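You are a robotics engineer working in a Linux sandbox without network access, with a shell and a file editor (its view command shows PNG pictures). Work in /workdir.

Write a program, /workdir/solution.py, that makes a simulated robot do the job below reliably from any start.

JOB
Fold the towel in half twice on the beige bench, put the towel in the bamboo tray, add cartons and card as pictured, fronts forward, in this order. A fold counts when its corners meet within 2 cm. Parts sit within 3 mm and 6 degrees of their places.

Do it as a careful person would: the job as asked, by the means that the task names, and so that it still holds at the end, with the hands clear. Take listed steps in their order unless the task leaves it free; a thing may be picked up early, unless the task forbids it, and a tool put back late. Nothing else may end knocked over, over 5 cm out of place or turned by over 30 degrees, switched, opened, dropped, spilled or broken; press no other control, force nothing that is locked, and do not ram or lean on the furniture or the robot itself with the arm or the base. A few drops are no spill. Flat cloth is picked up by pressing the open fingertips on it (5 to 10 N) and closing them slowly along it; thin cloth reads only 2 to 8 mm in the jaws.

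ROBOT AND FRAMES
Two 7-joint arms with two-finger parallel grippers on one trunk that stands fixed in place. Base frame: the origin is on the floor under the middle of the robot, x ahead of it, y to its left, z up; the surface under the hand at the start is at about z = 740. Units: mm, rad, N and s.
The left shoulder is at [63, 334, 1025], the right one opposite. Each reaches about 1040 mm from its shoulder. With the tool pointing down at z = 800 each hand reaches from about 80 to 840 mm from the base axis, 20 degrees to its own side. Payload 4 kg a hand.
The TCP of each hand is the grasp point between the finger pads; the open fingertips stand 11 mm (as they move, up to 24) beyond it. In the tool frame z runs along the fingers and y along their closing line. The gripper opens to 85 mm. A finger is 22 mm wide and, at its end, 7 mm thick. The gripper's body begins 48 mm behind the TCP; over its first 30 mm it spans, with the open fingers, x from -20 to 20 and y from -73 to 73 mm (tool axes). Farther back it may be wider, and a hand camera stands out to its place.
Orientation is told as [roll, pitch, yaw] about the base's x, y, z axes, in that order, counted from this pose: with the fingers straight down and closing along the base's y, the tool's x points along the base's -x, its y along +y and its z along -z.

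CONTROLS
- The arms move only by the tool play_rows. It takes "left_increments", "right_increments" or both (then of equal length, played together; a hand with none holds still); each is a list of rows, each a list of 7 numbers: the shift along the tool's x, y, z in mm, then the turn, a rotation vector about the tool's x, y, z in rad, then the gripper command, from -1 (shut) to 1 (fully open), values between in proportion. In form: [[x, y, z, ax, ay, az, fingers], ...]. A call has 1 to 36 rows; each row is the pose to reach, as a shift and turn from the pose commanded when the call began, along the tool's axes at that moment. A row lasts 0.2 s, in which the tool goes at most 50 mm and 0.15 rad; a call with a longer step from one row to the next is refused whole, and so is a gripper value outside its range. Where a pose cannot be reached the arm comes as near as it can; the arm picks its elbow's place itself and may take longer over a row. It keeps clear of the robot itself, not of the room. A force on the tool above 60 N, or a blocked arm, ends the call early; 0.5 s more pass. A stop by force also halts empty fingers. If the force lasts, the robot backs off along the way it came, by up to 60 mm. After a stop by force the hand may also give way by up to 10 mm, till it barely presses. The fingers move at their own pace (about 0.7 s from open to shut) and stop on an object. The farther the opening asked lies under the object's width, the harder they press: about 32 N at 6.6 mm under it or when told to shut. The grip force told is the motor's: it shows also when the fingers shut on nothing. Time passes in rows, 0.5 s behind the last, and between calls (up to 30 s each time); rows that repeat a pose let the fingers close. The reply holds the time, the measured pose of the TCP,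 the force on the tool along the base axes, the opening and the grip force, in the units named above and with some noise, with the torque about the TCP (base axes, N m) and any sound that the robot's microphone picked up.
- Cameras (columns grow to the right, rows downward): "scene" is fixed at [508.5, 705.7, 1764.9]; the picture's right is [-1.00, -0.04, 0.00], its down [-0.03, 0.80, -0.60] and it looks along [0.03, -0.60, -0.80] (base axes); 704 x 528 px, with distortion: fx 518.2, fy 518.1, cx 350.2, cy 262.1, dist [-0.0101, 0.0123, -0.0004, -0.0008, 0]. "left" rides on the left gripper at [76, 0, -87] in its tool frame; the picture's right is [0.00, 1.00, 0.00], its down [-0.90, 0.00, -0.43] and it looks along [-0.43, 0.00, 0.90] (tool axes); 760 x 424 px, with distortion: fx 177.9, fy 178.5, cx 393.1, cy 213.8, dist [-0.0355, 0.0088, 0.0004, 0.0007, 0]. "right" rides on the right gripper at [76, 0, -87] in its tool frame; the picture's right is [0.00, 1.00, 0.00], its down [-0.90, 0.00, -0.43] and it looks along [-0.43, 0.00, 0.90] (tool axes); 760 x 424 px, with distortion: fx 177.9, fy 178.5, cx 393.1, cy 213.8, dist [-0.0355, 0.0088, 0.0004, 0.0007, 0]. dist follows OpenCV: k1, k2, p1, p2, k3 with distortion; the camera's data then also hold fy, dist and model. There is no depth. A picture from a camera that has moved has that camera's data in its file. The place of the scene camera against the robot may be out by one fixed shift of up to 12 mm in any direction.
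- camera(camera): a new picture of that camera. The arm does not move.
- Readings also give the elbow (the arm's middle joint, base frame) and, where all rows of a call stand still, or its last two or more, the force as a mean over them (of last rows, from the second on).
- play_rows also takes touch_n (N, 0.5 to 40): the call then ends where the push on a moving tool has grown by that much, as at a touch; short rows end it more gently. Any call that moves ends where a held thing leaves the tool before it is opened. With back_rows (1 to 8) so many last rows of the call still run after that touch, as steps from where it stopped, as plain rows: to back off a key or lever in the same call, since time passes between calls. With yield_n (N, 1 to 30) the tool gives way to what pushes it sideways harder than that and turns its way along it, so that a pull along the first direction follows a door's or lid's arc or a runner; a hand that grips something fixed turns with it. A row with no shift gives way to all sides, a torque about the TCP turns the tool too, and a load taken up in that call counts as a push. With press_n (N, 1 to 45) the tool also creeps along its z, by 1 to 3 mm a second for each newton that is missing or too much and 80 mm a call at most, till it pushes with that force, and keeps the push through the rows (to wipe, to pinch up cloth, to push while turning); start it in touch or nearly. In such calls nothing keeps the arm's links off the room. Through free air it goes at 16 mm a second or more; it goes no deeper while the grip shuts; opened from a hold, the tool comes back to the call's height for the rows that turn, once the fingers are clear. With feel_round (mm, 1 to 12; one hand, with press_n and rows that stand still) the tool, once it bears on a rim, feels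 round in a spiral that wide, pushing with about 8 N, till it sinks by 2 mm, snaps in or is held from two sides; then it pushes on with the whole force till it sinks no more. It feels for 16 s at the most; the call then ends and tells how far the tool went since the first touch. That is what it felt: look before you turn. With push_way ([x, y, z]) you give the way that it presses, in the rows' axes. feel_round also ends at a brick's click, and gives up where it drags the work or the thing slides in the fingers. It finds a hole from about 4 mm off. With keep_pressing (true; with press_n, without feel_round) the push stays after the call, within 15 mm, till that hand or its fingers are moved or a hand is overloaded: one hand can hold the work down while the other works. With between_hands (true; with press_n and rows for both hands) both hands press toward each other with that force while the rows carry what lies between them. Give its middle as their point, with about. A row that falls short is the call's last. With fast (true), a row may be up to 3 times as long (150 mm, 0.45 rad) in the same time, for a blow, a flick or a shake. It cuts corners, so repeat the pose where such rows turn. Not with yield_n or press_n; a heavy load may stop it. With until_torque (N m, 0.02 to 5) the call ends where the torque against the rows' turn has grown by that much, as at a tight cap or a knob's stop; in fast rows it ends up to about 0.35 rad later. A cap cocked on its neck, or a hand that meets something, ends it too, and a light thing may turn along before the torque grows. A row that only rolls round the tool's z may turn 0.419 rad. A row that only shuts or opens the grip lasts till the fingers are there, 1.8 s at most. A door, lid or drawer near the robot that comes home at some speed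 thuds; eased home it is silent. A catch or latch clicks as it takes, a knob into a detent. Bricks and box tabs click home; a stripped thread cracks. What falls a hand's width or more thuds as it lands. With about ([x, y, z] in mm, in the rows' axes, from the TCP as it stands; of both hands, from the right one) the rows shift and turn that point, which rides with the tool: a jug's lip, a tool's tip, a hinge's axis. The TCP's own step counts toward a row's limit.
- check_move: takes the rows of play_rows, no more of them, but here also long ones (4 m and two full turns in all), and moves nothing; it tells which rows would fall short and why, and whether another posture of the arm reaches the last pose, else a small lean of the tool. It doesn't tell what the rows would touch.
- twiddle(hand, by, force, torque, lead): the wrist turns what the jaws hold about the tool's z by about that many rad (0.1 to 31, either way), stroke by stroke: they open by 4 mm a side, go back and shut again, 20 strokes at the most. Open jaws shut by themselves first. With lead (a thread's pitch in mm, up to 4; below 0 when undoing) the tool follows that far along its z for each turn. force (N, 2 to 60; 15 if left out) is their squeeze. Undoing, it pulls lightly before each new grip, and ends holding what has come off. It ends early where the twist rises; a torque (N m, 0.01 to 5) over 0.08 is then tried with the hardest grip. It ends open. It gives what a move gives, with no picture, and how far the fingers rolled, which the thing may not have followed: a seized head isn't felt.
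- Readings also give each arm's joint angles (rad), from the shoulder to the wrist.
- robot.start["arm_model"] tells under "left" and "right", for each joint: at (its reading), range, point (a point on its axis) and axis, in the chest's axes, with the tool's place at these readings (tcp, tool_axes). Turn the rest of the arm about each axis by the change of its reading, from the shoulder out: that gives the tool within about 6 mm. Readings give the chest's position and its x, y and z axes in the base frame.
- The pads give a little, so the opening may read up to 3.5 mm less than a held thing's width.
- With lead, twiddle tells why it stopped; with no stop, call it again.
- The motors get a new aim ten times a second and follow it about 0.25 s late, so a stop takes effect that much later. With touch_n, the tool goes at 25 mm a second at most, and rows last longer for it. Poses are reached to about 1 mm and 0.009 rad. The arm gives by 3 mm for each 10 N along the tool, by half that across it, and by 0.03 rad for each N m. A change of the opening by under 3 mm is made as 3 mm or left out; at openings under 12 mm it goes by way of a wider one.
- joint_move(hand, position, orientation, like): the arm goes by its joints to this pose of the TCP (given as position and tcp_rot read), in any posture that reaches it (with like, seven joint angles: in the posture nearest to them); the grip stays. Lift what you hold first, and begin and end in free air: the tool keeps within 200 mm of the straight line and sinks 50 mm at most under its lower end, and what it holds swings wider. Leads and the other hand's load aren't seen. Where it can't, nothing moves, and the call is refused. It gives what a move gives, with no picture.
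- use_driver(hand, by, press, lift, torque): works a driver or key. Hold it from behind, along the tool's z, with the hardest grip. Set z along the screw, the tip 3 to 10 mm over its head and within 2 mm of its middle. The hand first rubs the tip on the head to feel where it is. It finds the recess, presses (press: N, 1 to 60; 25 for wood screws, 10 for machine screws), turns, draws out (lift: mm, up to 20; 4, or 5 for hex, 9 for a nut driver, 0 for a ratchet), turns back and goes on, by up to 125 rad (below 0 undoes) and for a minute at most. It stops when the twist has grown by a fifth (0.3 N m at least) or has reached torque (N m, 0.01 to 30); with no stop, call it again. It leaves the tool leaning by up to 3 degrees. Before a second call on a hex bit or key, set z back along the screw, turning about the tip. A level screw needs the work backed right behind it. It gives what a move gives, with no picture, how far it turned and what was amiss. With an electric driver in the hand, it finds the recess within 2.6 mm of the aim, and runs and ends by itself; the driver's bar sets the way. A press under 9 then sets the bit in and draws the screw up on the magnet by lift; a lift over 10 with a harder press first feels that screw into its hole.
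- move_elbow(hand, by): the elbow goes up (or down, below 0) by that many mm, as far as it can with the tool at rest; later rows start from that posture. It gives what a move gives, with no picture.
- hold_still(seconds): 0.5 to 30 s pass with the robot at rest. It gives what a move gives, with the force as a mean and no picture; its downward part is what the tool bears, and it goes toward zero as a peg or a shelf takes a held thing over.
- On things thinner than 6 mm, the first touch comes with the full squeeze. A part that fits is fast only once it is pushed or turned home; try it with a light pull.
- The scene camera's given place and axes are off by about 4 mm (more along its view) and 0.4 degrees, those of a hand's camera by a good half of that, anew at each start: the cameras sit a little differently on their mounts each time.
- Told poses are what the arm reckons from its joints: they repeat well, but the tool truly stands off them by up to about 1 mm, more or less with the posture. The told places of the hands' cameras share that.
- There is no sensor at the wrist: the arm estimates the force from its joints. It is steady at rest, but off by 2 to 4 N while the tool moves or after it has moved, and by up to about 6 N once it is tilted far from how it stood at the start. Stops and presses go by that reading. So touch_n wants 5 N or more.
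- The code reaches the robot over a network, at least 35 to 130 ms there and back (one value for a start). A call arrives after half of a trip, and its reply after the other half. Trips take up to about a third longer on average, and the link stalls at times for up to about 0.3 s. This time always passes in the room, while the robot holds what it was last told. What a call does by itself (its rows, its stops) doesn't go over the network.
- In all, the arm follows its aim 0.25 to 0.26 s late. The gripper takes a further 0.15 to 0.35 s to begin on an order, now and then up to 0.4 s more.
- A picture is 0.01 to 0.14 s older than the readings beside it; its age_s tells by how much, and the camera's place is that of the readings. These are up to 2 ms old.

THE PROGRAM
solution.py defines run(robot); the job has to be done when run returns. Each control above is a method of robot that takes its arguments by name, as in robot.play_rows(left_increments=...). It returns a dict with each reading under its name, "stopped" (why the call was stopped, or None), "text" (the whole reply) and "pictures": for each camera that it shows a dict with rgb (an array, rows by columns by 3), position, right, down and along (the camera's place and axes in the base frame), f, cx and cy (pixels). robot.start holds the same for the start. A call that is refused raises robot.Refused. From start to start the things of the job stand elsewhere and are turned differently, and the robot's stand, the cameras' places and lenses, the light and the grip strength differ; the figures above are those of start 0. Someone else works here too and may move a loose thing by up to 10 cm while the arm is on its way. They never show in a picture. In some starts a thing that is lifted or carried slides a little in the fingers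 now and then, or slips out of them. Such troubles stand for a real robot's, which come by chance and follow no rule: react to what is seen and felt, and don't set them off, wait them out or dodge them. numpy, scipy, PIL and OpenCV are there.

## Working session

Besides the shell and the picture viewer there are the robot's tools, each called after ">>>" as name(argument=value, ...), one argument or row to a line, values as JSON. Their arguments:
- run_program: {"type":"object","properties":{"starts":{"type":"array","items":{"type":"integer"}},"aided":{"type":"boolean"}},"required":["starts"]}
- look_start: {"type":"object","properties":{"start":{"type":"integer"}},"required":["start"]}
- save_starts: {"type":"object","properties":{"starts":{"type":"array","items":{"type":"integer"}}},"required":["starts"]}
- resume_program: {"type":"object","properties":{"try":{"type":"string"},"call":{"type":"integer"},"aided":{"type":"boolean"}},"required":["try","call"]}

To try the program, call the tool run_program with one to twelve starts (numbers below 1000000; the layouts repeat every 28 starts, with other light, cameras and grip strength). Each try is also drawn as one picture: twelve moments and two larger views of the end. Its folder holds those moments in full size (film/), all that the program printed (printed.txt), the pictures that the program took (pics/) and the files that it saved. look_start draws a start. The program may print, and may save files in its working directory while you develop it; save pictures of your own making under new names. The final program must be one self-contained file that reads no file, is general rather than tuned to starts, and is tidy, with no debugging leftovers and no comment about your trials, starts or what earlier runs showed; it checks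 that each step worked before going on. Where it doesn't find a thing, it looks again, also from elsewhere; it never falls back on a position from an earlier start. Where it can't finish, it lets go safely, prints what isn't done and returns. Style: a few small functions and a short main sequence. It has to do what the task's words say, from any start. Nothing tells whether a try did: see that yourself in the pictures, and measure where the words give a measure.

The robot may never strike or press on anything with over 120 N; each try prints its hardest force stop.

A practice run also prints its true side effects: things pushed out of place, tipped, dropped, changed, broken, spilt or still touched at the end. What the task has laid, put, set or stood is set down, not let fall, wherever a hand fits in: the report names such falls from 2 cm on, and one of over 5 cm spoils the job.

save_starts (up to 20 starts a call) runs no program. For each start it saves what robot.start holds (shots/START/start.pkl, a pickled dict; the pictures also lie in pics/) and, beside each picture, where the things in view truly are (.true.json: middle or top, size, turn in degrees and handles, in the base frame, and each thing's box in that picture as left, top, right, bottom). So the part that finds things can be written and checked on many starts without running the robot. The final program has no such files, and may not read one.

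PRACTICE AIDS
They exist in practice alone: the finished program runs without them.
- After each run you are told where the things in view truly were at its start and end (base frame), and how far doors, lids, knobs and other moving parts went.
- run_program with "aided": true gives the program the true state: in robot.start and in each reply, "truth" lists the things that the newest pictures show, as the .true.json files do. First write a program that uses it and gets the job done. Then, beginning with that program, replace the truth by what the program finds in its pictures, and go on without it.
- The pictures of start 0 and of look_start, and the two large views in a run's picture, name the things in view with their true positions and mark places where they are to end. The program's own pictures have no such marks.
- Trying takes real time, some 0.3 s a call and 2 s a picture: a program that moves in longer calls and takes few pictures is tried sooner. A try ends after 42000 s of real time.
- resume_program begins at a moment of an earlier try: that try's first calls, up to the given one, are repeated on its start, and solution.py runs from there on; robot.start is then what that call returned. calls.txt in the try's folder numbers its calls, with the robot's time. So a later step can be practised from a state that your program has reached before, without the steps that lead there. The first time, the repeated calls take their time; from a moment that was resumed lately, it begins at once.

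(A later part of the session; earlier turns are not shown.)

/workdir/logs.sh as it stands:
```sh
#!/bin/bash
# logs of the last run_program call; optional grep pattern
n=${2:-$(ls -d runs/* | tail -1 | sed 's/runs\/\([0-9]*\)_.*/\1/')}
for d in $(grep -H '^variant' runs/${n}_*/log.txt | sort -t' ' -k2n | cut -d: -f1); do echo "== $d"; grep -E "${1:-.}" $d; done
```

```bash
cd /workdir; ./logs.sh '^ST|^!|GAP fold2' | sed 's/, /,/g'
```

```text
== runs/032_start64/log.txt
GAP fold2 19 rel [[0,0,3],[12,-11,21],[9,4,14],[7,7,7]] top 783.0
ST h 22 F -1.2 before [-11,4,7] z 21 moved y [5,6,6,6] x [-2,-2,-2,-3]
ST h 19 F 0.7 before [-10,5,8] z 21 moved y [8,9,8,8] x [-1,0,-1,-1]
ST h 15 F 2.1 before [-9,5,8] z 21 moved y [8,9,9,9] x [0,1,0,0]
ST h 11 F 5.0 before [-8,6,9] z 21 moved y [11,11,10,10] x [-2,-2,-2,-3]
== runs/032_start65/log.txt
GAP fold2 10 rel [[0,0,3],[1,-1,25],[1,9,15],[5,7,8]] top 773.0
ST h 19 F -1.6 before [-1,9,7] z 25 moved y [7,6,7,8] x [-1,0,-1,-2]
ST h 15 F 0.9 before [-2,9,8] z 26 moved y [8,8,8,8] x [-1,-1,-1,0]
ST h 11 F 4.7 before [-2,9,8] z 26 moved y [9,9,9,9] x [-1,0,-1,-2]
ST h 22 F 0.1 before [-2,9,8] z 26 moved y [0,1,0,0] x [0,0,0,0]
== runs/032_start67/log.txt
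GAP fold2 14 rel [[0,0,3],[0,-1,27],[-7,11,15],[4,7,8]] top 773.0
ST h 15 F 3.7 before [-1,11,7] z 27 moved y [9,9,8,9] x [-1,0,0,-1]
ST h 11 F 5.4 before [-1,10,7] z 26 moved y [9,9,9,9] x [-1,0,-1,-1]
ST h 22 F 0.4 before [-1,10,7] z 26 moved y [0,0,0,0] x [0,-1,0,0]
ST h 19 F 0.3 before [-1,10,7] z 26 moved y [8,9,8,9] x [-1,0,-1,-1]
== runs/032_start63/log.txt
GAP fold2 15 rel [[0,0,3],[5,-8,23],[4,6,14],[6,7,8]] top 772.0
ST h 22 F 1.1 before [-8,6,7] z 23 moved y [1,1,1,1] x [0,0,0,-1]
ST h 19 F -0.2 before [-8,6,7] z 24 moved y [8,9,9,8] x [-2,-1,-2,-2]
ST h 15 F 4.5 before [-7,7,7] z 24 moved y [8,8,7,8] x [-2,-1,-2,-2]
ST h 11 F 6.4 before [-7,6,7] z 24 moved y [8,9,9,9] x [-2,-2,-2,-2]
== runs/032_start66/log.txt
GAP fold2 25 rel [[0,0,3],[4,-16,21],[-3,8,15],[5,7,8]] top 787.0
ST h 19 F 0.4 before [-16,8,7] z 21 moved y [8,8,7,7] x [-1,-1,-2,-2]
ST h 15 F 1.9 before [-16,7,6] z 22 moved y [8,9,8,9] x [0,1,0,0]
ST h 11 F 5.7 before [-15,7,7] z 22 moved y [8,8,9,8] x [-1,0,0,-1]
ST h 22 F -0.6 before [-15,8,7] z 22 moved y [0,1,-1,0] x [1,0,0,1]
== runs/032_start60/log.txt
GAP fold2 13 rel [[0,0,3],[3,2,26],[-1,13,14],[6,7,8]] top 772.0
ST h 15 F 3.1 before [2,13,7] z 26 moved y [7,8,7,8] x [-1,-1,0,-1]
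ST h 11 F 5.9 before [3,13,8] z 27 moved y [8,8,8,8] x [-1,0,-1,-1]
ST h 22 F 0.6 before [3,13,8] z 27 moved y [1,1,1,1] x [0,0,0,0]
ST h 19 F 1.0 before [3,13,8] z 29 moved y [6,7,6,6] x [-1,-1,-1,-1]
== runs/032_start59/log.txt
GAP fold2 13 rel [[0,0,3],[5,-6,25],[5,0,14],[5,7,8]] top 774.0
ST h 22 F 0.2 before [-6,0,7] z 25 moved y [0,0,0,1] x [-1,0,-1,-1]
ST h 19 F 0.3 before [-6,0,8] z 25 moved y [8,8,8,8] x [0,0,0,-1]
ST h 15 F 0.5 before [-6,0,8] z 26 moved y [8,8,8,8] x [-1,-1,-1,0]
ST h 11 F 5.8 before [-6,0,8] z 26 moved y [9,10,10,9] x [-1,0,-1,-2]
== runs/032_start62/log.txt
GAP fold2 18 rel [[0,0,3],[5,-12,21],[6,3,14],[5,6,8]] top 775.0
ST h 19 F 2.2 before [-12,3,6] z 21 moved y [8,9,9,9] x [-2,-1,-2,-2]
ST h 15 F 2.8 before [-11,4,7] z 22 moved y [9,9,8,8] x [-1,1,0,-1]
ST h 11 F 3.9 before [-11,3,6] z 22 moved y [9,9,10,10] x [-1,-1,-2,-2]
ST h 22 F -0.1 before [-11,4,7] z 22 moved y [0,0,0,0] x [0,0,0,0]
== runs/032_start61/log.txt
GAP fold2 17 rel [[0,0,3],[3,-11,25],[4,5,14],[6,6,8]] top 773.0
ST h 15 F 1.1 before [-11,5,6] z 25 moved y [8,8,8,8] x [-1,1,0,0]
ST h 11 F 5.0 before [-11,5,6] z 24 moved y [8,9,8,8] x [-3,-2,-3,-3]
ST h 22 F 0.5 before [-10,5,6] z 24 moved y [0,0,1,1] x [0,0,0,0]
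ST h 19 F 0.7 before [-10,6,7] z 24 moved y [9,9,9,9] x [-1,-1,-2,-2]
```

```bash
cd /workdir; ls; ls src dev; wc -l src/*.py; cat build.sh; cat src/a_motion.py
```

```text
__pycache__
build.sh
dev
dv.py
g.sh
logs.sh
mont.py
ms.py
order.sh
pics
runs
shots
show.py
solution.py
src
start0
t_a.py
t_b.py
t_c.py
t_d.py
t_e.py
t_f.py
t_g.py
t_h.py
t_m.py
t_s.py
tw.py
v
vis.py
xf.py
dev:
d_towel_v1.py
d_towel_v2.py
d_towel_v3.py
d_towel_v4.py
d_towel_v5.py
e1.py
e10.py
e2.py
e3.py
e4.py
e5.py
e6.py
e7.py
e8.py
e9.py
e_items_v1.py
f1.py
f2.py
full.py
g1.py
g2.py
g3.py
g4.py
g5.py
g6.py
g7.py
h1.py
h2.py
h3.py
lib0.py
tw.py
xfer.py

src:
a_motion.py
b_vision.py
c_things.py
d_towel.py
dbg.py
e_items.py
f_main.py
  179 src/a_motion.py
  149 src/b_vision.py
  118 src/c_things.py
  242 src/d_towel.py
   92 src/dbg.py
  211 src/e_items.py
   27 src/f_main.py
 1018 total
#!/bin/bash
cat src/[a-f]_*.py src/dbg.py dev/$1.py > solution.py; rm -f /tmp/variant_*; python3 -m pyflakes solution.py 2>/dev/null; python3 -c "import ast;ast.parse(open('solution.py').read())"
"""Fold a towel twice, lay it in the tray, then stand two cartons and a price card in the tray."""
import copy
from collections import namedtuple

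import cv2
import numpy as np
from scipy.spatial.transform import Rotation

X, Y, Z = np.eye(3)
BENCH = 740.0
CLEAR = 915.0
SHOULDER = {'left': np.array([63.0, 334.0, 1025.0]), 'right': np.array([63.0, -334.0, 1025.0])}
SIDE = {'left': 1, 'right': -1}
WRIST_BACK = 310.0
FULL_REACH = 728.0
FINGERS_DOWN = np.diag([-1.0, 1.0, -1.0])


class Trouble(Exception):
    """A step that did not work."""


# ---------------------------------------------------------------- moving the arms
# A pose is [x, y, z, yaw, lean about base x, lean about base y, opening], in mm and degrees.
# A place is a 4 x 4 matrix.

def at(point, z):
    return np.array([point[0], point[1], z], float)


def heading(yaw):
    return np.array([np.cos(np.radians(yaw)), np.sin(np.radians(yaw)), 0.0])


def turned(degrees):
    return Rotation.from_rotvec(degrees, degrees=True).as_matrix()


def nearest_turn(angle, to, period=360.0):
    return angle - period * np.round((angle - to) / period)


def axes_of(pose):
    return turned([pose[4], pose[5], 0]) @ turned(Z * pose[3]) @ FINGERS_DOWN


def pose_of(point, yaw, opening, lean=(0, 0), tip=(0, 0, 0)):
    """The pose that puts the tool's point `tip` at `point`."""
    pose = np.array([*point, yaw, lean[0], lean[1], opening], float)
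    pose[:3] -= axes_of(pose) @ tip
    return pose


def changed(pose, by=(0, 0, 0), z=None, opening=None):
    pose = np.array(pose, float)
    pose[:3] += by
    pose[2] = pose[2] if z is None else z
    pose[6] = pose[6] if opening is None else opening
    return pose


def place_of(point, yaw=0.0, axes=None):
    place = np.eye(4)
    place[:3, :3] = turned(Z * yaw) if axes is None else axes
    place[:3, 3] = point
    return place


def carried(place, points):
    return np.asarray(points, float) @ place[:3, :3].T + place[:3, 3]


def yaw_of(place):
    return np.degrees(np.arctan2(place[1, 0], place[0, 0]))


def tool_place(pose):
    return place_of(pose[:3], axes=axes_of(pose))


def tool_pose(hand, place, opening, last_joint=0.0):
    """The pose for a place of the tool, its yaw wound as that angle of the last joint has it."""
    axes = place[:3, :3] @ FINGERS_DOWN
    normal = np.cross(Z, axes[:, 2])
    lean = normal / max(np.linalg.norm(normal), 1e-9) * np.degrees(np.arctan2(np.linalg.norm(normal), axes[2, 2]))
    outward = place[:3, 3] - SHOULDER[hand]
    wound = np.degrees(np.arctan2(outward[1], outward[0]) + SIDE[hand] * (np.pi - last_joint))
    return np.array([*place[:3, 3], nearest_turn(yaw_of(turned(-lean) @ axes), wound), lean[0], lean[1], opening])


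def to_wrist(hand, pose):
    return pose[:3] - WRIST_BACK * axes_of(pose)[:, 2] - SHOULDER[hand]


def stretch(hand, poses):
    return max(np.linalg.norm(to_wrist(hand, pose)) for pose in poses)


def within_reach(hand, pose, reach=FULL_REACH):
    """The pose, drawn level toward the shoulder as far as the arm's length asks."""
    wrist = to_wrist(hand, pose)
    spare = np.sqrt(reach ** 2 - wrist[2] ** 2) / np.linalg.norm(wrist[:2])
    return changed(pose, by=at(wrist, 0) * min(0.0, spare - 1))


class Arms:
    """Moves the hands through lists of poses and keeps the newest readings."""

    def __init__(self, robot):
        self.robot, self.reading = robot, dict(robot.start)
        self.opening = {hand: 85.0 for hand in SIDE}
        self.mount, self.gain = {}, {}

    def pose(self, hand):
        axes = Rotation.from_euler('xyz', self.reading[hand + '_tcp_rot']).as_matrix() @ FINGERS_DOWN
        place = place_of(self.reading[hand + '_position'], axes=axes)
        return tool_pose(hand, place, self.opening[hand], self.reading[hand + '_joint angles'][6])

    def width(self, hand):
        return self.reading[hand + '_gripper_width']

    def play(self, paths, step=45.0, **options):
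        """Takes each hand through its poses; returns why the move ended early, or None."""
        rows = {hand: [self.pose(hand)] for hand in paths}
        for leg in zip(*paths.values()):
            spans = [goal - rows[hand][-1] for hand, goal in zip(paths, leg)]
            count = max(max(np.linalg.norm(s[:3]) / step, np.linalg.norm(s[3:6]) / 7.0, 1) for s in spans)
            for hand, goal in zip(paths, leg):
                rows[hand] += list(np.linspace(rows[hand][-1], goal, int(np.ceil(count)) + 1)[1:])
        for first in range(1, len(rows[hand]), 36):
            part = {hand: [within_reach(hand, pose) for pose in path[first:first + 36]] for hand, path in rows.items()}
            try:
                self.reading.update(self.robot.play_rows(
                    **{hand + '_increments': self._increments(hand, path) for hand, path in part.items()}, **options))
            except self.robot.Refused as refusal:
                return str(refusal)
            self.opening.update({hand: path[-1][6] for hand, path in part.items()})
            if self.reading['stopped']:
                return self.reading['stopped']
            if 'press_n' not in options and any(np.abs(self.pose(hand) - path[-1]).max() > 20 for hand, path in part.items()):
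                return 'a pose was not reached'
        return None

    def _increments(self, hand, path):
        now = self.pose(hand)
        back = axes_of(now).T
        return [[*(back @ (pose[:3] - now[:3])).tolist(), *Rotation.from_matrix(back @ axes_of(pose)).as_rotvec().tolist(),
                 float(np.clip(pose[6] / 42.5 - 1, -1, 1))] for pose in path]

    def both(self, paths, **options):
        why = self.play(paths, **options)
        if why:
            raise Trouble(why)

    def move(self, hand, *poses, **options):
        self.both({hand: poses}, **options)

    def feel(self, hand, pose):
        """Moves slowly toward the pose, till the tool touches something; tells whether it did."""
        return self.play({hand: [pose]}, step=5, touch_n=6) is not None

    def grip(self, hand, opening):
        self.move(hand, changed(self.pose(hand), opening=opening))

    def travel(self, hand, pose):
        """Takes an empty hand up, over everything on the bench, and down to the pose."""
        now = self.pose(hand)
        self.move(hand, changed(now, z=max(now[2], CLEAR)), changed(pose, z=max(pose[2], CLEAR)), pose)

    def picture(self, camera):
        return self.robot.camera(camera=camera)['pictures'][camera]

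    def view(self, hand):
        picture, pose = self.picture(hand), self.pose(hand)
        if hand not in self.mount and self.width(hand) > 84:
            self.mount.update(camera_mount(hand, picture, pose))
        if hand not in self.gain:
            self.gain.update(white_balance(hand, View(picture, pose)))
        return View(picture, pose, self.mount.get(hand), self.width(hand), self.gain.get(hand, 1))
```

```bash
cd /workdir; cat src/b_vision.py src/c_things.py
```

```text
# ---------------------------------------------------------------- pictures
# A shape is a list of (shade, points, closed): a convex body or an open chain of edges, inside
# which the named shade is stronger than outside.

def block(xs, ys, zs):
    return np.array([[x, y, z] for x in xs for y in ys for z in zs], float)


SHADES = {
    'dark': lambda r, g, b: -(r + g + b) / 3,
    'teal': lambda r, g, b: g - r,
    'blue': lambda r, g, b: b - r,
    'pink': lambda r, g, b: 1.5 * (r + b - 2 * g),
    'yellow': lambda r, g, b: 200 * (g - b) / (g + b + 30),
    'bamboo': lambda r, g, b: 250 * (r - b) / (r + b + 30),
}
BEIGE = np.array([1, 1, 0.895])
# Colours by log(red / green), log(blue / green) and the brightest channel.
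COLOURS = {
    'teal': lambda r, b, top: (r < -0.5) & (b < 0.02 - 0.2 * r) & (b > -0.15) & (top > 25),
    'blue': lambda r, b, top: (r < -0.15) & (b > 0.04 - 0.25 * r) & (b > 0.13) & (top > 30),
    'pink': lambda r, b, top: (r + b > 0.075) & (r > -0.04) & (b > -0.05) & (b < 0.24) & (top > 55),
    'yellow': lambda r, b, top: (b < -0.5 - 1.2 * np.maximum(r, 0)) & (r > -0.15) & (top > 50),
    'bamboo': lambda r, b, top: (r > 0.03) & (b < -0.24) & (r < 0.5) & (top > 40),
    'red': lambda r, b, top: (r > 0.55) & (b < 0.3) & (top > 50),
}


class View:
    """A picture freed of distortion, with the place of its camera."""

    def __init__(self, picture, pose=None, mount=None, width=85.0, gain=1):
        self.lens = np.array([[picture['f'], 0, picture['cx']], [0, picture['fy'], picture['cy']], [0, 0, 1]])
        rgb = cv2.GaussianBlur(np.float32(picture['rgb']) * np.float32(gain), (0, 0), 0.7)
        self.rgb = sample(rgb, cv2.initUndistortRectifyMap(self.lens, np.array(picture['dist'], float), None, self.lens,
                                                           rgb.shape[1::-1], cv2.CV_32FC2)[0])
        self.axes = np.array([picture['right'], picture['down'], picture['along']], float)
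        self.eye = np.array(picture['position'], float) if mount is None else carried(tool_place(pose), mount)
        finger = np.vstack([block((-12, 12), (width / 2 - 1, width / 2 + 10), (22 - width ** 2 / 600, -10)),
                            block((-20, 20), (width / 4, width / 2 + 45), (-48,))])
        bodies = [finger, finger * [1, -1, 1], block((-20, 20), (-73, 73), (-48, -78))]
        self.gripper = [] if pose is None else [carried(tool_place(pose), body) for body in bodies]

    def without(self, *bodies):
        """The view with the gripper and the given convex bodies blanked out."""
        view = copy.copy(self)
        view.rgb = self.rgb.copy()
        for body in (*self.gripper, *bodies):
            outline = cv2.convexHull(np.clip(self.pixels(body), -3000, 3000).round().astype(np.int32))
            cv2.fillConvexPoly(view.rgb, outline, (np.nan,) * 3)
        return view

    def pixels(self, points):
        seen = (points - self.eye) @ self.axes.T @ self.lens.T
        return seen[..., :2] / np.maximum(seen[..., 2:], 1.0)

    def point(self, pixel, z):
        ray = self.axes.T @ np.linalg.solve(self.lens, [*pixel, 1.0])
        return self.eye + ray * (z - self.eye[2]) / min(ray[2], -1e-6)

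    def shade(self, name):
        return SHADES[name](*cv2.split(self.rgb))

    def colour(self, name):
        r, g, b = cv2.split(self.rgb + 1)
        return COLOURS[name](np.log(r / g), np.log(b / g), np.maximum(np.maximum(r, g), b)) + 0 * g

    def flat(self, image, points):
        """The image's values at a grid of points; NaN outside the picture."""
        return sample(image, self.pixels(points))


def sample(image, pixels):
    return cv2.remap(image, pixels.astype(np.float32), None, cv2.INTER_LINEAR, borderValue=(np.nan,) * 3)


def grid(place, xs, ys):
    return carried(place, np.stack(np.broadcast_arrays(xs[:, None], ys[None, :], 0.0), -1))


def edge_marks(view, part, place, reach):
    """Points on a part's outline, its normals in the picture, and the nearest matching edges there."""
    shade, points, closed = part
    pixels = view.pixels(carried(place, points))
    order = list(cv2.convexHull(pixels.astype(np.float32), returnPoints=False).ravel()) if closed else list(range(len(points)))
    marks, normals = [], []
    for a, b in zip(order, order[1:] + order[:closed]):
        count = int(np.clip(np.linalg.norm(pixels[b] - pixels[a]) / 3, 8, 24))
        normal = (pixels[b] - pixels[a])[::-1] * [1, -1]
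        normal *= np.sign(normal @ (pixels[a] - pixels.mean(axis=0))) / (np.linalg.norm(normal) + 1e-9)
        marks += list(np.linspace(points[a], points[b], 2 * count + 1)[1::2])
        normals += [normal] * count
    marks, normals = np.array(marks), np.array(normals)
    start = view.pixels(carried(place, marks))
    steps = np.arange(-reach - 1.5, reach + 1.6, 0.5)
    profile = np.nan_to_num(sample(view.shade(shade), start[:, None] + steps[:, None] * normals[:, None]), nan=1e4)
    drop = profile[:, :-4] - profile[:, 4:]
    peaks = drop[:, 1:-1] * (drop[:, 1:-1] >= np.maximum(drop[:, :-2], drop[:, 2:]))
    best = 1 + np.argmax(peaks * (1 - 0.4 * np.abs(steps[3:-3]) / reach), axis=1)
    before, peak, after = (drop[np.arange(len(best)), best + k] for k in (-1, 0, 1))
    visible = profile.max(axis=1) < 1e4
    found = visible & (peaks.max(axis=1) > 6)
    offset = steps[2:-2][best] + 0.25 * found * (before - after) / np.minimum(before - 2 * peak + after, -1e-6)
    return marks, normals, start + offset[:, None] * normals, found * np.sqrt(np.clip(peak / 20, 0, 1)), visible


def fit(views, shape, place, play, reaches=(7, 4, 2.5, 2)):
    """Moves a shape onto its edges, with the given play (mm and degrees, in its own axes).

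    Returns the place and the share of the visible outline that lies on an edge."""
    def moved(change):
        return place @ place_of(change[:3], axes=turned(change[3:]))

    def misses(change):
        return np.concatenate([((view.pixels(carried(moved(change), marks)) - aims) * normals).sum(axis=1)
                               for view, (marks, normals, aims, _, _) in matches])

    change, play = np.zeros(6), np.maximum(play, 1e-3)
    for reach in reaches:
        matches = [(view, edge_marks(view, part, moved(change), reach)) for view in views for part in shape]
        strength, visible = (np.concatenate([match[k] for _, match in matches]) for k in (3, 4))
        for _ in range(5):
            miss = np.where(strength > 0, misses(change), 0)
            slopes = np.stack([misses(change + step) - misses(change - step) for step in np.eye(6) * 0.05], 1) * 10
            weight = strength / (1 + (4 * miss / reach) ** 2)
            change -= np.linalg.solve(slopes.T @ (weight[:, None] * slopes) + np.diag(1 / play ** 2),
                                      slopes.T @ (weight * miss) + change / play ** 2)
    return moved(change), np.mean((strength > 0) & (np.abs(misses(change)) < 1.2)) / max(np.mean(visible), 0.3)


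PAD = np.array([[-11.6, 43.3, -23], [-11.6, 42.6, 8], [10.4, 42.6, 8], [10.4, 49.6, 8], [10.4, 49.6, 1]])
FINGERS = [('dark', PAD * [1, side, 1], False) for side in (1, -1)]


def camera_mount(hand, picture, pose):
    """{hand: where its camera sits in the tool frame}, from where it sees the open fingers; empty if it doesn't."""
    view = View(picture)
    tool, share = fit([view], FINGERS, tool_place(pose), (2, 2, 2, 0, 0, 0), (16, 10, 6, 4, 2.5, 2))
    return {hand: tool[:3, :3].T @ (view.eye - tool[:3, 3])} if share > 0.75 else {}


def white_balance(hand, view):
    """{hand: the gains that give the bench its own colour in that camera}; empty if the view shows too little of it."""
    rgb = view.flat(view.without().rgb, grid(place_of(Z * BENCH), np.arange(480, 1000, 8), np.arange(-300, 550, 8))) + 1
    tint = rgb / rgb[..., 1:2] / BEIGE
    bench = (rgb[..., 1] > 90) & (np.abs(tint - 1).max(axis=2) < 0.17)
    return {hand: 1 / np.median(tint[bench], axis=0)} if bench.sum() > 300 else {}


# ---------------------------------------------------------------- finding the tray, the cartons and the card
# The tray's origin is under the middle of the towel's compartment, x toward the pockets. An item's
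# origin is the middle of its foot, x along its width, and its front faces -y.

TRAY = [('bamboo', block((-104.4, 170), (-105.2, 105.6), (0, 29)), True),
        ('bamboo', np.array([[-108, -49.7, 24.6], [-127.4, -49.7, 24.6], [-127.4, 49.7, 24.6], [-108, 49.7, 24.6]]), False),
        ('dark', block((113, 160.8), (-74, -25.9), (29.8,)), True),
        ('dark', block((115, 158.8), (7.2, 76.6), (29.8,)), True),
        ('dark', block((-120.2, -115.3), (-36.4, 36.4), (24.6,)), True)]
TRAY_FLOOR = 5.0


class Item:
    """`sunk`: how deep it sits in its seat, `hold`: how far under its top it is gripped,
    `rest`: the height of its foot and how much of it is hidden where it is found."""

    def __init__(self, name, colour, size, seat, sunk, hold, rest=(0, 0)):
        self.name, self.colour, self.size = name, colour, np.array(size, float)
        self.sunk, self.hold, self.rest = sunk, hold, rest
        self.seat = place_of([*seat, TRAY_FLOOR], -90)
        self.radius = np.hypot(*size[:2]) / 2

    def shape(self, hidden=0):
        width, depth, height = self.size
        return [(self.colour, block((-width / 2, width / 2), (-depth / 2, depth / 2), (hidden, height)), True)]


WASH = Item('blue carton', 'blue', (44, 44, 135), (137, -50), sunk=25, hold=17)
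CREAM = Item('pink carton', 'pink', (66, 40, 90), (137, 42), sunk=25, hold=6)
CARD = Item('price card', 'yellow', (70, 3, 62), (-117.7, 0), sunk=20, hold=10, rest=(5, 17))
ITEMS = [WASH, CREAM, CARD]


def tray_guesses(view):
    """The likeliest places of the tray: a rim of wood with none around it."""
    xs, ys, across = np.arange(150, 950, 4.0), np.arange(-650, 350, 4.0), np.arange(-220, 221, 4.0)
    wood = np.nan_to_num(view.flat(view.colour('bamboo'), grid(place_of(Z * (BENCH + 25)), xs, ys)))
    tries = []
    for yaw in range(-32, 33, 4):
        x, y, _ = grid(place_of([0, 0, 0], -yaw), across, across).transpose(2, 0, 1)
        beyond = np.maximum(np.abs(x - 32) - 138, np.abs(y) - 106)
        rim, around = (beyond < 0) & ((beyond > -20) | (x > 100)), (beyond > 4) & (beyond < 24)
        score = cv2.filter2D(wood, -1, (rim / rim.sum() - around / around.sum()).astype(np.float32), borderType=cv2.BORDER_CONSTANT)
        row, column = np.unravel_index(np.argmax(score), score.shape)
        tries.append((score[row, column], place_of([xs[row], ys[column], BENCH], yaw)))
    return [place for _, place in sorted(tries, key=lambda each: -each[0])[:4]]


def tray_in(view, guess=None):
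    """The tray's place in the view, or None."""
    def fitted(place):
        return fit([view], TRAY, place, (10, 10, 0.5, 0, 0, 4), (9, 6, 4, 2.5, 2))

    fits = [] if guess is None else [fitted(guess)]
    if not fits or fits[0][1] < 0.7:
        fits += [fitted(fitted(place)[0]) for place in tray_guesses(view)]
    place, share = max(fits, key=lambda each: each[1])
    return place if share > 0.5 else None


def centroid(outline):
    moments = cv2.moments(outline)
    return np.array([moments['m10'], moments['m01']]) / max(moments['m00'], 1e-9)


def sightings(view, item):
    """Where the view shows the item's colour in the item's outline, as (overlap, place), best first."""
    mask = cv2.morphologyEx(np.nan_to_num(view.colour(item.colour)), cv2.MORPH_CLOSE, np.ones((3, 3)))
    corners = item.shape(item.rest[1])[0][1]
    foot, middle = BENCH + item.rest[0], BENCH + item.rest[0] + corners[:, 2].mean()
    found = []
    for contour in cv2.findContours(mask.astype(np.uint8), cv2.RETR_EXTERNAL, cv2.CHAIN_APPROX_SIMPLE)[0]:
        blob = cv2.convexHull(contour).astype(np.float32)
        aim = view.point(centroid(blob), middle)
        if cv2.contourArea(contour) < 25 or not 200 < aim[0] < 1000 or abs(aim[1]) > 750:
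            continue
        tries = []
        for yaw in range(0, 180, 10):
            place = place_of(at(aim, foot), yaw)
            for _ in range(3):
                outline = cv2.convexHull(view.pixels(carried(place, corners)).astype(np.float32))
                place[:3, 3] += aim - view.point(centroid(outline), middle)
            common = cv2.intersectConvexConvex(outline, blob)[0]
            tries.append((common / (cv2.contourArea(outline) + cv2.contourArea(blob) - common), place))
        found.append(max(tries, key=lambda each: each[0]))
    return sorted(found, key=lambda each: -each[0])


def standing(views, item, place):
    return fit(views, item.shape(item.rest[1]), place, (8, 8, 0.3, 0, 0, 8))


# Print on the cartons' tops, as (weight, half width, nearest y, farthest y): the pink carton's dark
# date line, and the blue carton's white name and the dark thumb notch at its front edge.
TOP_PRINT = {CREAM: [(-2, 17, -9, -4), (1, 17, -13, -11), (1, 17, -2, 0)],
             WASH: [(2, 11, -1.5, 1.5), (-1, 11, 4, 7), (-1, 11, -7, -4),
                    (-2.5, 2.5, -16.7, -15.7), (1.25, 2.5, -14, -13), (1.25, 2.5, -19.7, -18.7),
                    (2.5, 14, -16.7, -15.7), (-1.25, 14, -14, -13), (-1.25, 14, -19.7, -18.7)]}


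def front_scores(view, item, place, turns):
    """For each turn of the place, how much the view speaks for the item's front facing its -y."""
    scores = []
    for turn in turns:
        frame = place @ place_of(Z * item.size[2], turn)
        if item is CARD:
            facing = frame[:3, 1] @ (view.eye - frame[:3, 3]) / np.linalg.norm(view.eye - frame[:3, 3])
            face = grid(frame @ place_of(-Z * 24, axes=turned(X * 90)), np.arange(-25, 26), np.arange(-16, 17))
            red, green, _ = cv2.split(view.flat(view.rgb, face) + 10)
            printed = np.std(np.log(red / green))
            scores.append(-np.sign(facing) * np.clip(printed - 0.06, -0.06, 0.06) * (abs(facing) > 0.4))
        else:
            bright = np.log(view.rgb.max(axis=2) + 5)
            scores.append(max(sum(weight * np.mean(view.flat(bright, grid(frame, np.linspace(-half, half, 15), np.linspace(near, far, 4) + slack)))
                                  for weight, half, near, far in TOP_PRINT[item]) for slack in (-0.8, 0, 0.8)))
    return np.nan_to_num(scores)
```

```bash
cd /workdir; cat src/d_towel.py
```

```text
# ---------------------------------------------------------------- finding the towel
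# The towel's origin is its middle on the bench, x the way that runs most nearly ahead.

Cloth = namedtuple('Cloth', 'place size whole view')
FLAT = [('teal', block((-158.5, 158.5), (-157, 157), (0, 5)), True)]
FAR_LEFT_EDGES = [('teal', np.array([[-100, 0, 10], [-8, 0, 10], [0, -8, 10], [0, -90, 10]]), False)]
TOWEL_LOOKOUTS = [(520, 200), (450, 420), (650, 300), (650, 50), (450, 0), (520, 200)]
# By the number of folds: the height of its outline, from how high it is looked at, and the outline's size.
LAYERED = [(5, 260, (320, 320)), (8, 170, (165, 327)), (15, 150, (166, 166))]


def largest(mask):
    """The mask's largest patch, filled in."""
    contours = cv2.findContours(mask.astype(np.uint8), cv2.RETR_EXTERNAL, cv2.CHAIN_APPROX_NONE)[0]
    return cv2.drawContours(np.zeros(mask.shape, np.uint8), sorted(contours, key=cv2.contourArea)[-1:], -1, 1, cv2.FILLED)


def grown(mask, pixels):
    return cv2.dilate(mask, cv2.getStructuringElement(cv2.MORPH_ELLIPSE, (2 * pixels + 1,) * 2))


def towel_in(view, height):
    """The tightest rectangle round the towel in the view, or None."""
    points = grid(place_of(Z * (BENCH + height)), np.arange(150, 1100, 1.5), np.arange(-550, 750, 1.5))
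    rgb = view.flat(view.without().rgb, points)
    near = largest(grown((view.flat(view.colour('teal'), points) > 0.5).astype(np.uint8), 9))
    red, _, blue = cv2.split(rgb / np.nanmedian(rgb[grown(near, 6) > near], axis=0))
    mask = largest((blue - red > 0.19) & (near > 0))
    if mask.sum() < 2000:
        return None
    middle, _, angle = cv2.minAreaRect(points[mask > 0][:, :2].astype(np.float32))
    place = place_of(at(middle, BENCH), nearest_turn(angle, 0, 90))
    size = np.ptp(carried(np.linalg.inv(place), points[mask > 0]), axis=0)[:2] + 1
    return Cloth(place, size, not np.isnan(red[grown(mask, 3) > 0]).any(), view)


def find_towel(arms, point, folds):
    """The towel, seen whole from right above by the left hand."""
    height, above, _ = LAYERED[folds]
    for elsewhere in TOWEL_LOOKOUTS:
        pose = touching('left', place_of(at(point, BENCH)), (0, 0.55 * above, above), 90, (-22, 0), 85)
        arms.travel('left', within_reach('left', pose, 715))
        cloth = towel_in(arms.view('left'), height)
        if cloth is not None and cloth.whole:
            return cloth
        point, above = elsewhere if cloth is None else cloth.place[:2, 3], min(above + 30, 300)
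    raise Trouble('the towel was not found')


def far_left_corner(view, guess):
    corner, share = fit([view.without()], FAR_LEFT_EDGES, guess, (15, 15, 0.1, 0, 0, 3), (24, 12, 6, 4, 3))
    return corner if share > 0.5 else guess


def lies_in(view, tray):
    """Whether the view shows the towel in its compartment and none of it on the rim."""
    across = np.arange(-110.0, 111)
    teal = view.flat(view.colour('teal'), grid(tray @ place_of(Z * 27), across, across)) > 0.5
    rim = np.maximum(np.abs(across[:, None]), np.abs(across)) > 102
    return teal[~rim].mean() > 0.4 and teal[rim].mean() < 0.02


# ---------------------------------------------------------------- folding the towel and laying it in the tray

PARKED = {'left': pose_of([400, 540, 1020], 90, 85), 'right': pose_of([340, -540, 1020], -90, 85)}


def touching(hand, place, point, yaw, lean, opening, edge=0.0):
    """The pose with the fingertips, or their `edge` along tool x, at a point of the place; all in that place's axes."""
    axes = turned(Y * lean[1]) @ turned(X * lean[0]) @ turned(Z * yaw) @ FINGERS_DOWN
    return tool_pose(hand, place @ place_of(point - axes @ [edge, 0, 23.5 - opening ** 2 / 580], axes=axes), opening)


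def pressing(arms, hands, force, rows=[(0, None)] * 5):
    """Presses the fingertips down while the hands go through rows of (shift, opening)."""
    down = np.mean([-axes_of(arms.pose(hand))[2] for hand in hands], axis=0)
    arms.both({hand: [changed(arms.pose(hand), shift, opening=opening) for shift, opening in rows] for hand in hands},
              press_n=force, push_way=down.tolist(), step=10)


def press_on(arms, poses, force):
    arms.both({hand: [pose] for hand, pose in poses.items()})
    for _ in range(3):
        pressing(arms, poses, force)
        if all(arms.reading[hand + '_ft_force'][2] > 0.7 * force for hand in poses):
            return


def sweep(start, end, still):
    """Rows from one opening to another, in which the finger that `still` points to stays where it is."""
    openings = np.linspace(start, end, int(abs(end - start) / (4.5 if np.any(still) else 8)) + 1)
    return [(still * (start - before) / 2, opening) for before, opening in zip(openings, [*openings[1:], end])]


def spread(arms, hands, opening, still=0 * Y):
    """Lets pinched cloth go, smoothing it with the opening fingertips, and lifts the hands off."""
    pressing(arms, hands, 4)
    pressing(arms, hands, 4, sweep(17, opening, still))
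    arms.both({hand: [changed(arms.pose(hand), z=CLEAR)] for hand in hands}, step=30)


def pinch(arms, poses, force, thickness, still=0 * Y):
    """Presses the open fingertips on the cloth and closes them along it; tells whether they lift at least that thickness."""
    press_on(arms, poses, force)
    wide = max(pose[6] for pose in poses.values())
    rows = sweep(wide, 14, still)[:-1]
    pressing(arms, poses, force, rows + [(still * (wide - 14) / 2, 0), (still * (wide - thickness - 3) / 2, 0)])
    for _ in range(3):
        if max(map(arms.width, poses)) > 26:
            pressing(arms, poses, force / 2)
    held = {hand: arms.pose(hand) for hand in poses}
    lost = arms.play({hand: [changed(pose, by=Z * 22)] for hand, pose in held.items()}, step=11)
    if not lost and min(map(arms.width, poses)) >= thickness:
        return True
    arms.both({hand: [changed(pose, by=Z * 4)] for hand, pose in held.items()}, step=11)
    spread(arms, poses, wide + 8, still)
    return False


def slide_towel(arms, towel, goal):
    """Draws the flat towel to the goal under the left hand's fingertips."""
    way = at(goal, BENCH) - towel[:3, 3]
    yaw = nearest_turn(np.degrees(np.arctan2(way[1], way[0])), 30, 180)
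    start = pose_of(towel[:3, 3] + way * 120 / np.linalg.norm(way) + Z * 27, yaw, 60)
    arms.travel('left', changed(start, by=Z * 60))
    press_on(arms, {'left': start}, 6)
    pressing(arms, ['left'], 6, [(way, None)])
    arms.move('left', changed(arms.pose('left'), z=CLEAR))


def on_middle_line(place, *steps):
    """Both hands' paths near their own side edges of the towel, leaning outward."""
    def pose(hand, ahead, height, opening, forward=0.0, twist=0.0):
        spot = place @ place_of([ahead, 132 * SIDE[hand], height], twist)
        return touching(hand, spot, np.zeros(3), 90 * SIDE[hand], (-22 * SIDE[hand], -forward), opening, -11)

    return {hand: [pose(hand, *step) for step in steps] for hand in SIDE}


def stretch_to_lift(towel):
    return max(stretch(hand, path) for hand, path in on_middle_line(towel, (0, 9, 32), (0, 184, 0)).items())


def strip_place(tray):
    """Where the towel is to lie after its first fold: beside the tray, in reach of both hands."""
    x = np.clip(tray[0, 3] - 60, 415, 560)
    return place_of([x, max(tray[1, 3] + 170, 16, 554 - np.sqrt(705 ** 2 - (x - 33) ** 2)) + 157, BENCH])


def fold_once(arms, cloth, tray):
    """Lifts the towel by its middle line with both hands and lays it down doubled; tells whether it did.

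    The twisted pinch leaves the upper layer 8 mm to the left, which the second fold takes back."""
    towel = fit([cloth.view.without()], FLAT, cloth.place, (10, 10, 0.1, 0, 0, 3))[0]
    if stretch_to_lift(towel) > 720:
        goals = [place_of(tray[:3, 3] + [x, y, 0], yaw_of(towel)) for x in (40, 20, 0) for y in (350, 330, 310)]
        slide_towel(arms, towel, min(goals, key=lambda goal: max(stretch_to_lift(goal), 706))[:3, 3])
        return False
    arms.both(on_middle_line(towel, (0, 150, 85)))
    seen, share = fit([arms.view(hand).without() for hand in SIDE], FLAT, towel, (10, 10, 0.1, 0, 0, 3))
    if share < 0.45 or np.linalg.norm(seen[:3, 3] - towel[:3, 3]) > 12:
        return False
    if not pinch(arms, {hand: on_middle_line(seen, (1 + 2 * SIDE[hand], 9, 32, 0, -22))[hand][0] for hand in SIDE}, 7, 1):
        return False
    strip = strip_place(tray)
    lift, swing = on_middle_line(seen, (0, 184, 0)), on_middle_line(strip, (260, 174, 0, 28))
    arms.both({hand: lift[hand] + swing[hand] for hand in SIDE}, step=35)
    arms.both(on_middle_line(strip, (210, 151, 0, 28), (160, 141, 0, 28), (125, 127, 0, 22), (90, 105, 0, 17), (-40, 16, 0, 10)), step=17)
    arms.both(on_middle_line(strip, (-40, 17, 30, 10), (-44, 38, 30)), step=14)
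    arms.both({hand: [changed(arms.pose(hand), z=CLEAR)] for hand in SIDE})
    return True


def fold_again(arms, cloth, _):
    """With the left hand, turns the strip's right end over onto its left end; tells whether it did."""
    def on_strip(along, height, lean, opening=0):
        return touching('left', corner, np.array([P['off'], along, height]), 180, (lean, 0), opening)

    def arc(turns):
        return [on_strip(first + (end - first) * (1 - np.cos(turn)) / 2, 8 + 20 * turn / np.pi + 124 * np.sin(turn),
                         8 - 33 * min(1, turn / 2.2)) for turn in turns * np.pi / 30]

    start, end = P['a'] - P['W'] / 2 - cloth.size[1], P['end']; first = start + 17 * P['k']
    corner = place_of(far_left_corner(cloth.view, cloth.place @ place_of(at(cloth.size / 2, 0)))[:3, 3], yaw_of(cloth.place))
    arms.travel('left', on_strip(start, 110, P['lean'], P['W']))
    if not pinch(arms, {'left': on_strip(start, 15, P['lean'], P['W'])}, P['F'], 2, corner[:3, 1] * P['k']):
        return False
    arms.move('left', *arc(np.arange(3, 16)), step=15)
    corner = far_left_corner(arms.view('left'), corner @ place_of(-Y * 18 * (1 - P['k'])))
    arms.move('left', *arc(np.arange(16, 31)), step=15)
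    arms.move('left', *[on_strip(end + along, height, -25, 30) for along, height in ((8, 36), (8, 36), (55, 53), (55, 148))], step=15)
    return True


def fold_towel(arms, tray):
    """Folds the towel twice on the bench; returns it as last seen."""
    point, folds = tray[:2, 3] + [70, 370], 0
    for _ in range(9):
        cloth = find_towel(arms, point, folds)
        if folds and np.abs(cloth.size - LAYERED[folds][2]).max() > 15:
            raise Trouble('the corners of fold %d do not meet' % folds)
        if folds == 2:
            return cloth
        point = cloth.place[:2, 3]
        if (fold_once, fold_again)[folds](arms, cloth, tray):
            point, folds = point + [0, 65] if folds else strip_place(tray)[:2, 3] + [38, 0], folds + 1
        arms.travel('right', PARKED['right'])
    raise Trouble('the towel was not pinched up')


def trail_in(arms, cloth, tray):
    """With the right hand, takes the folded towel near its last crease and trails it into the tray."""
    def near_crease(place, along, height, opening=0):
        return touching('right', place, np.array([0, along + 47 - cloth.size[1] / 2, height]), -180, (0, -lean), opening)

    for lean in range(0, 30, 3):
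        if stretch('right', [near_crease(cloth.place, 0, height) for height in (20, 100)]) < 722:
            break
    arms.move('left', pose_of([cloth.place[0, 3] - 35, max(cloth.place[1, 3] + 160, 420), 960], 90, 85, (-40, 0)))
    arms.travel('right', near_crease(cloth.place, 0, 100, 62))
    if pinch(arms, {'right': near_crease(cloth.place, 0, 28, 62)}, 18, 13, cloth.place[:3, 1]):
        arms.move('right', near_crease(cloth.place, 23, 45), near_crease(tray, 205, 72), step=15)
        seen = tray_in(arms.view('right').without(), tray)
        tray = tray if seen is None else seen
        arms.move('right', *[near_crease(tray, *step) for step in P['path']], step=15)
        arms.picture('left'); corners_now('laid')
        spread(arms, ['right'], 70, tray[:3, 1])


def stow_towel(arms, cloth, tray):
    """Puts the folded towel in the tray; returns the tray's place."""
    for _ in range(4):
        trail_in(arms, cloth, tray)
        tray, view = find_tray(arms, tray)
        if lies_in(view, tray):
            arms.move('left', PARKED['left'])
            return tray
        arms.travel('right', PARKED['right'])
        cloth = find_towel(arms, cloth.place[:2, 3], 2)
    raise Trouble('the towel does not lie in the tray')
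```

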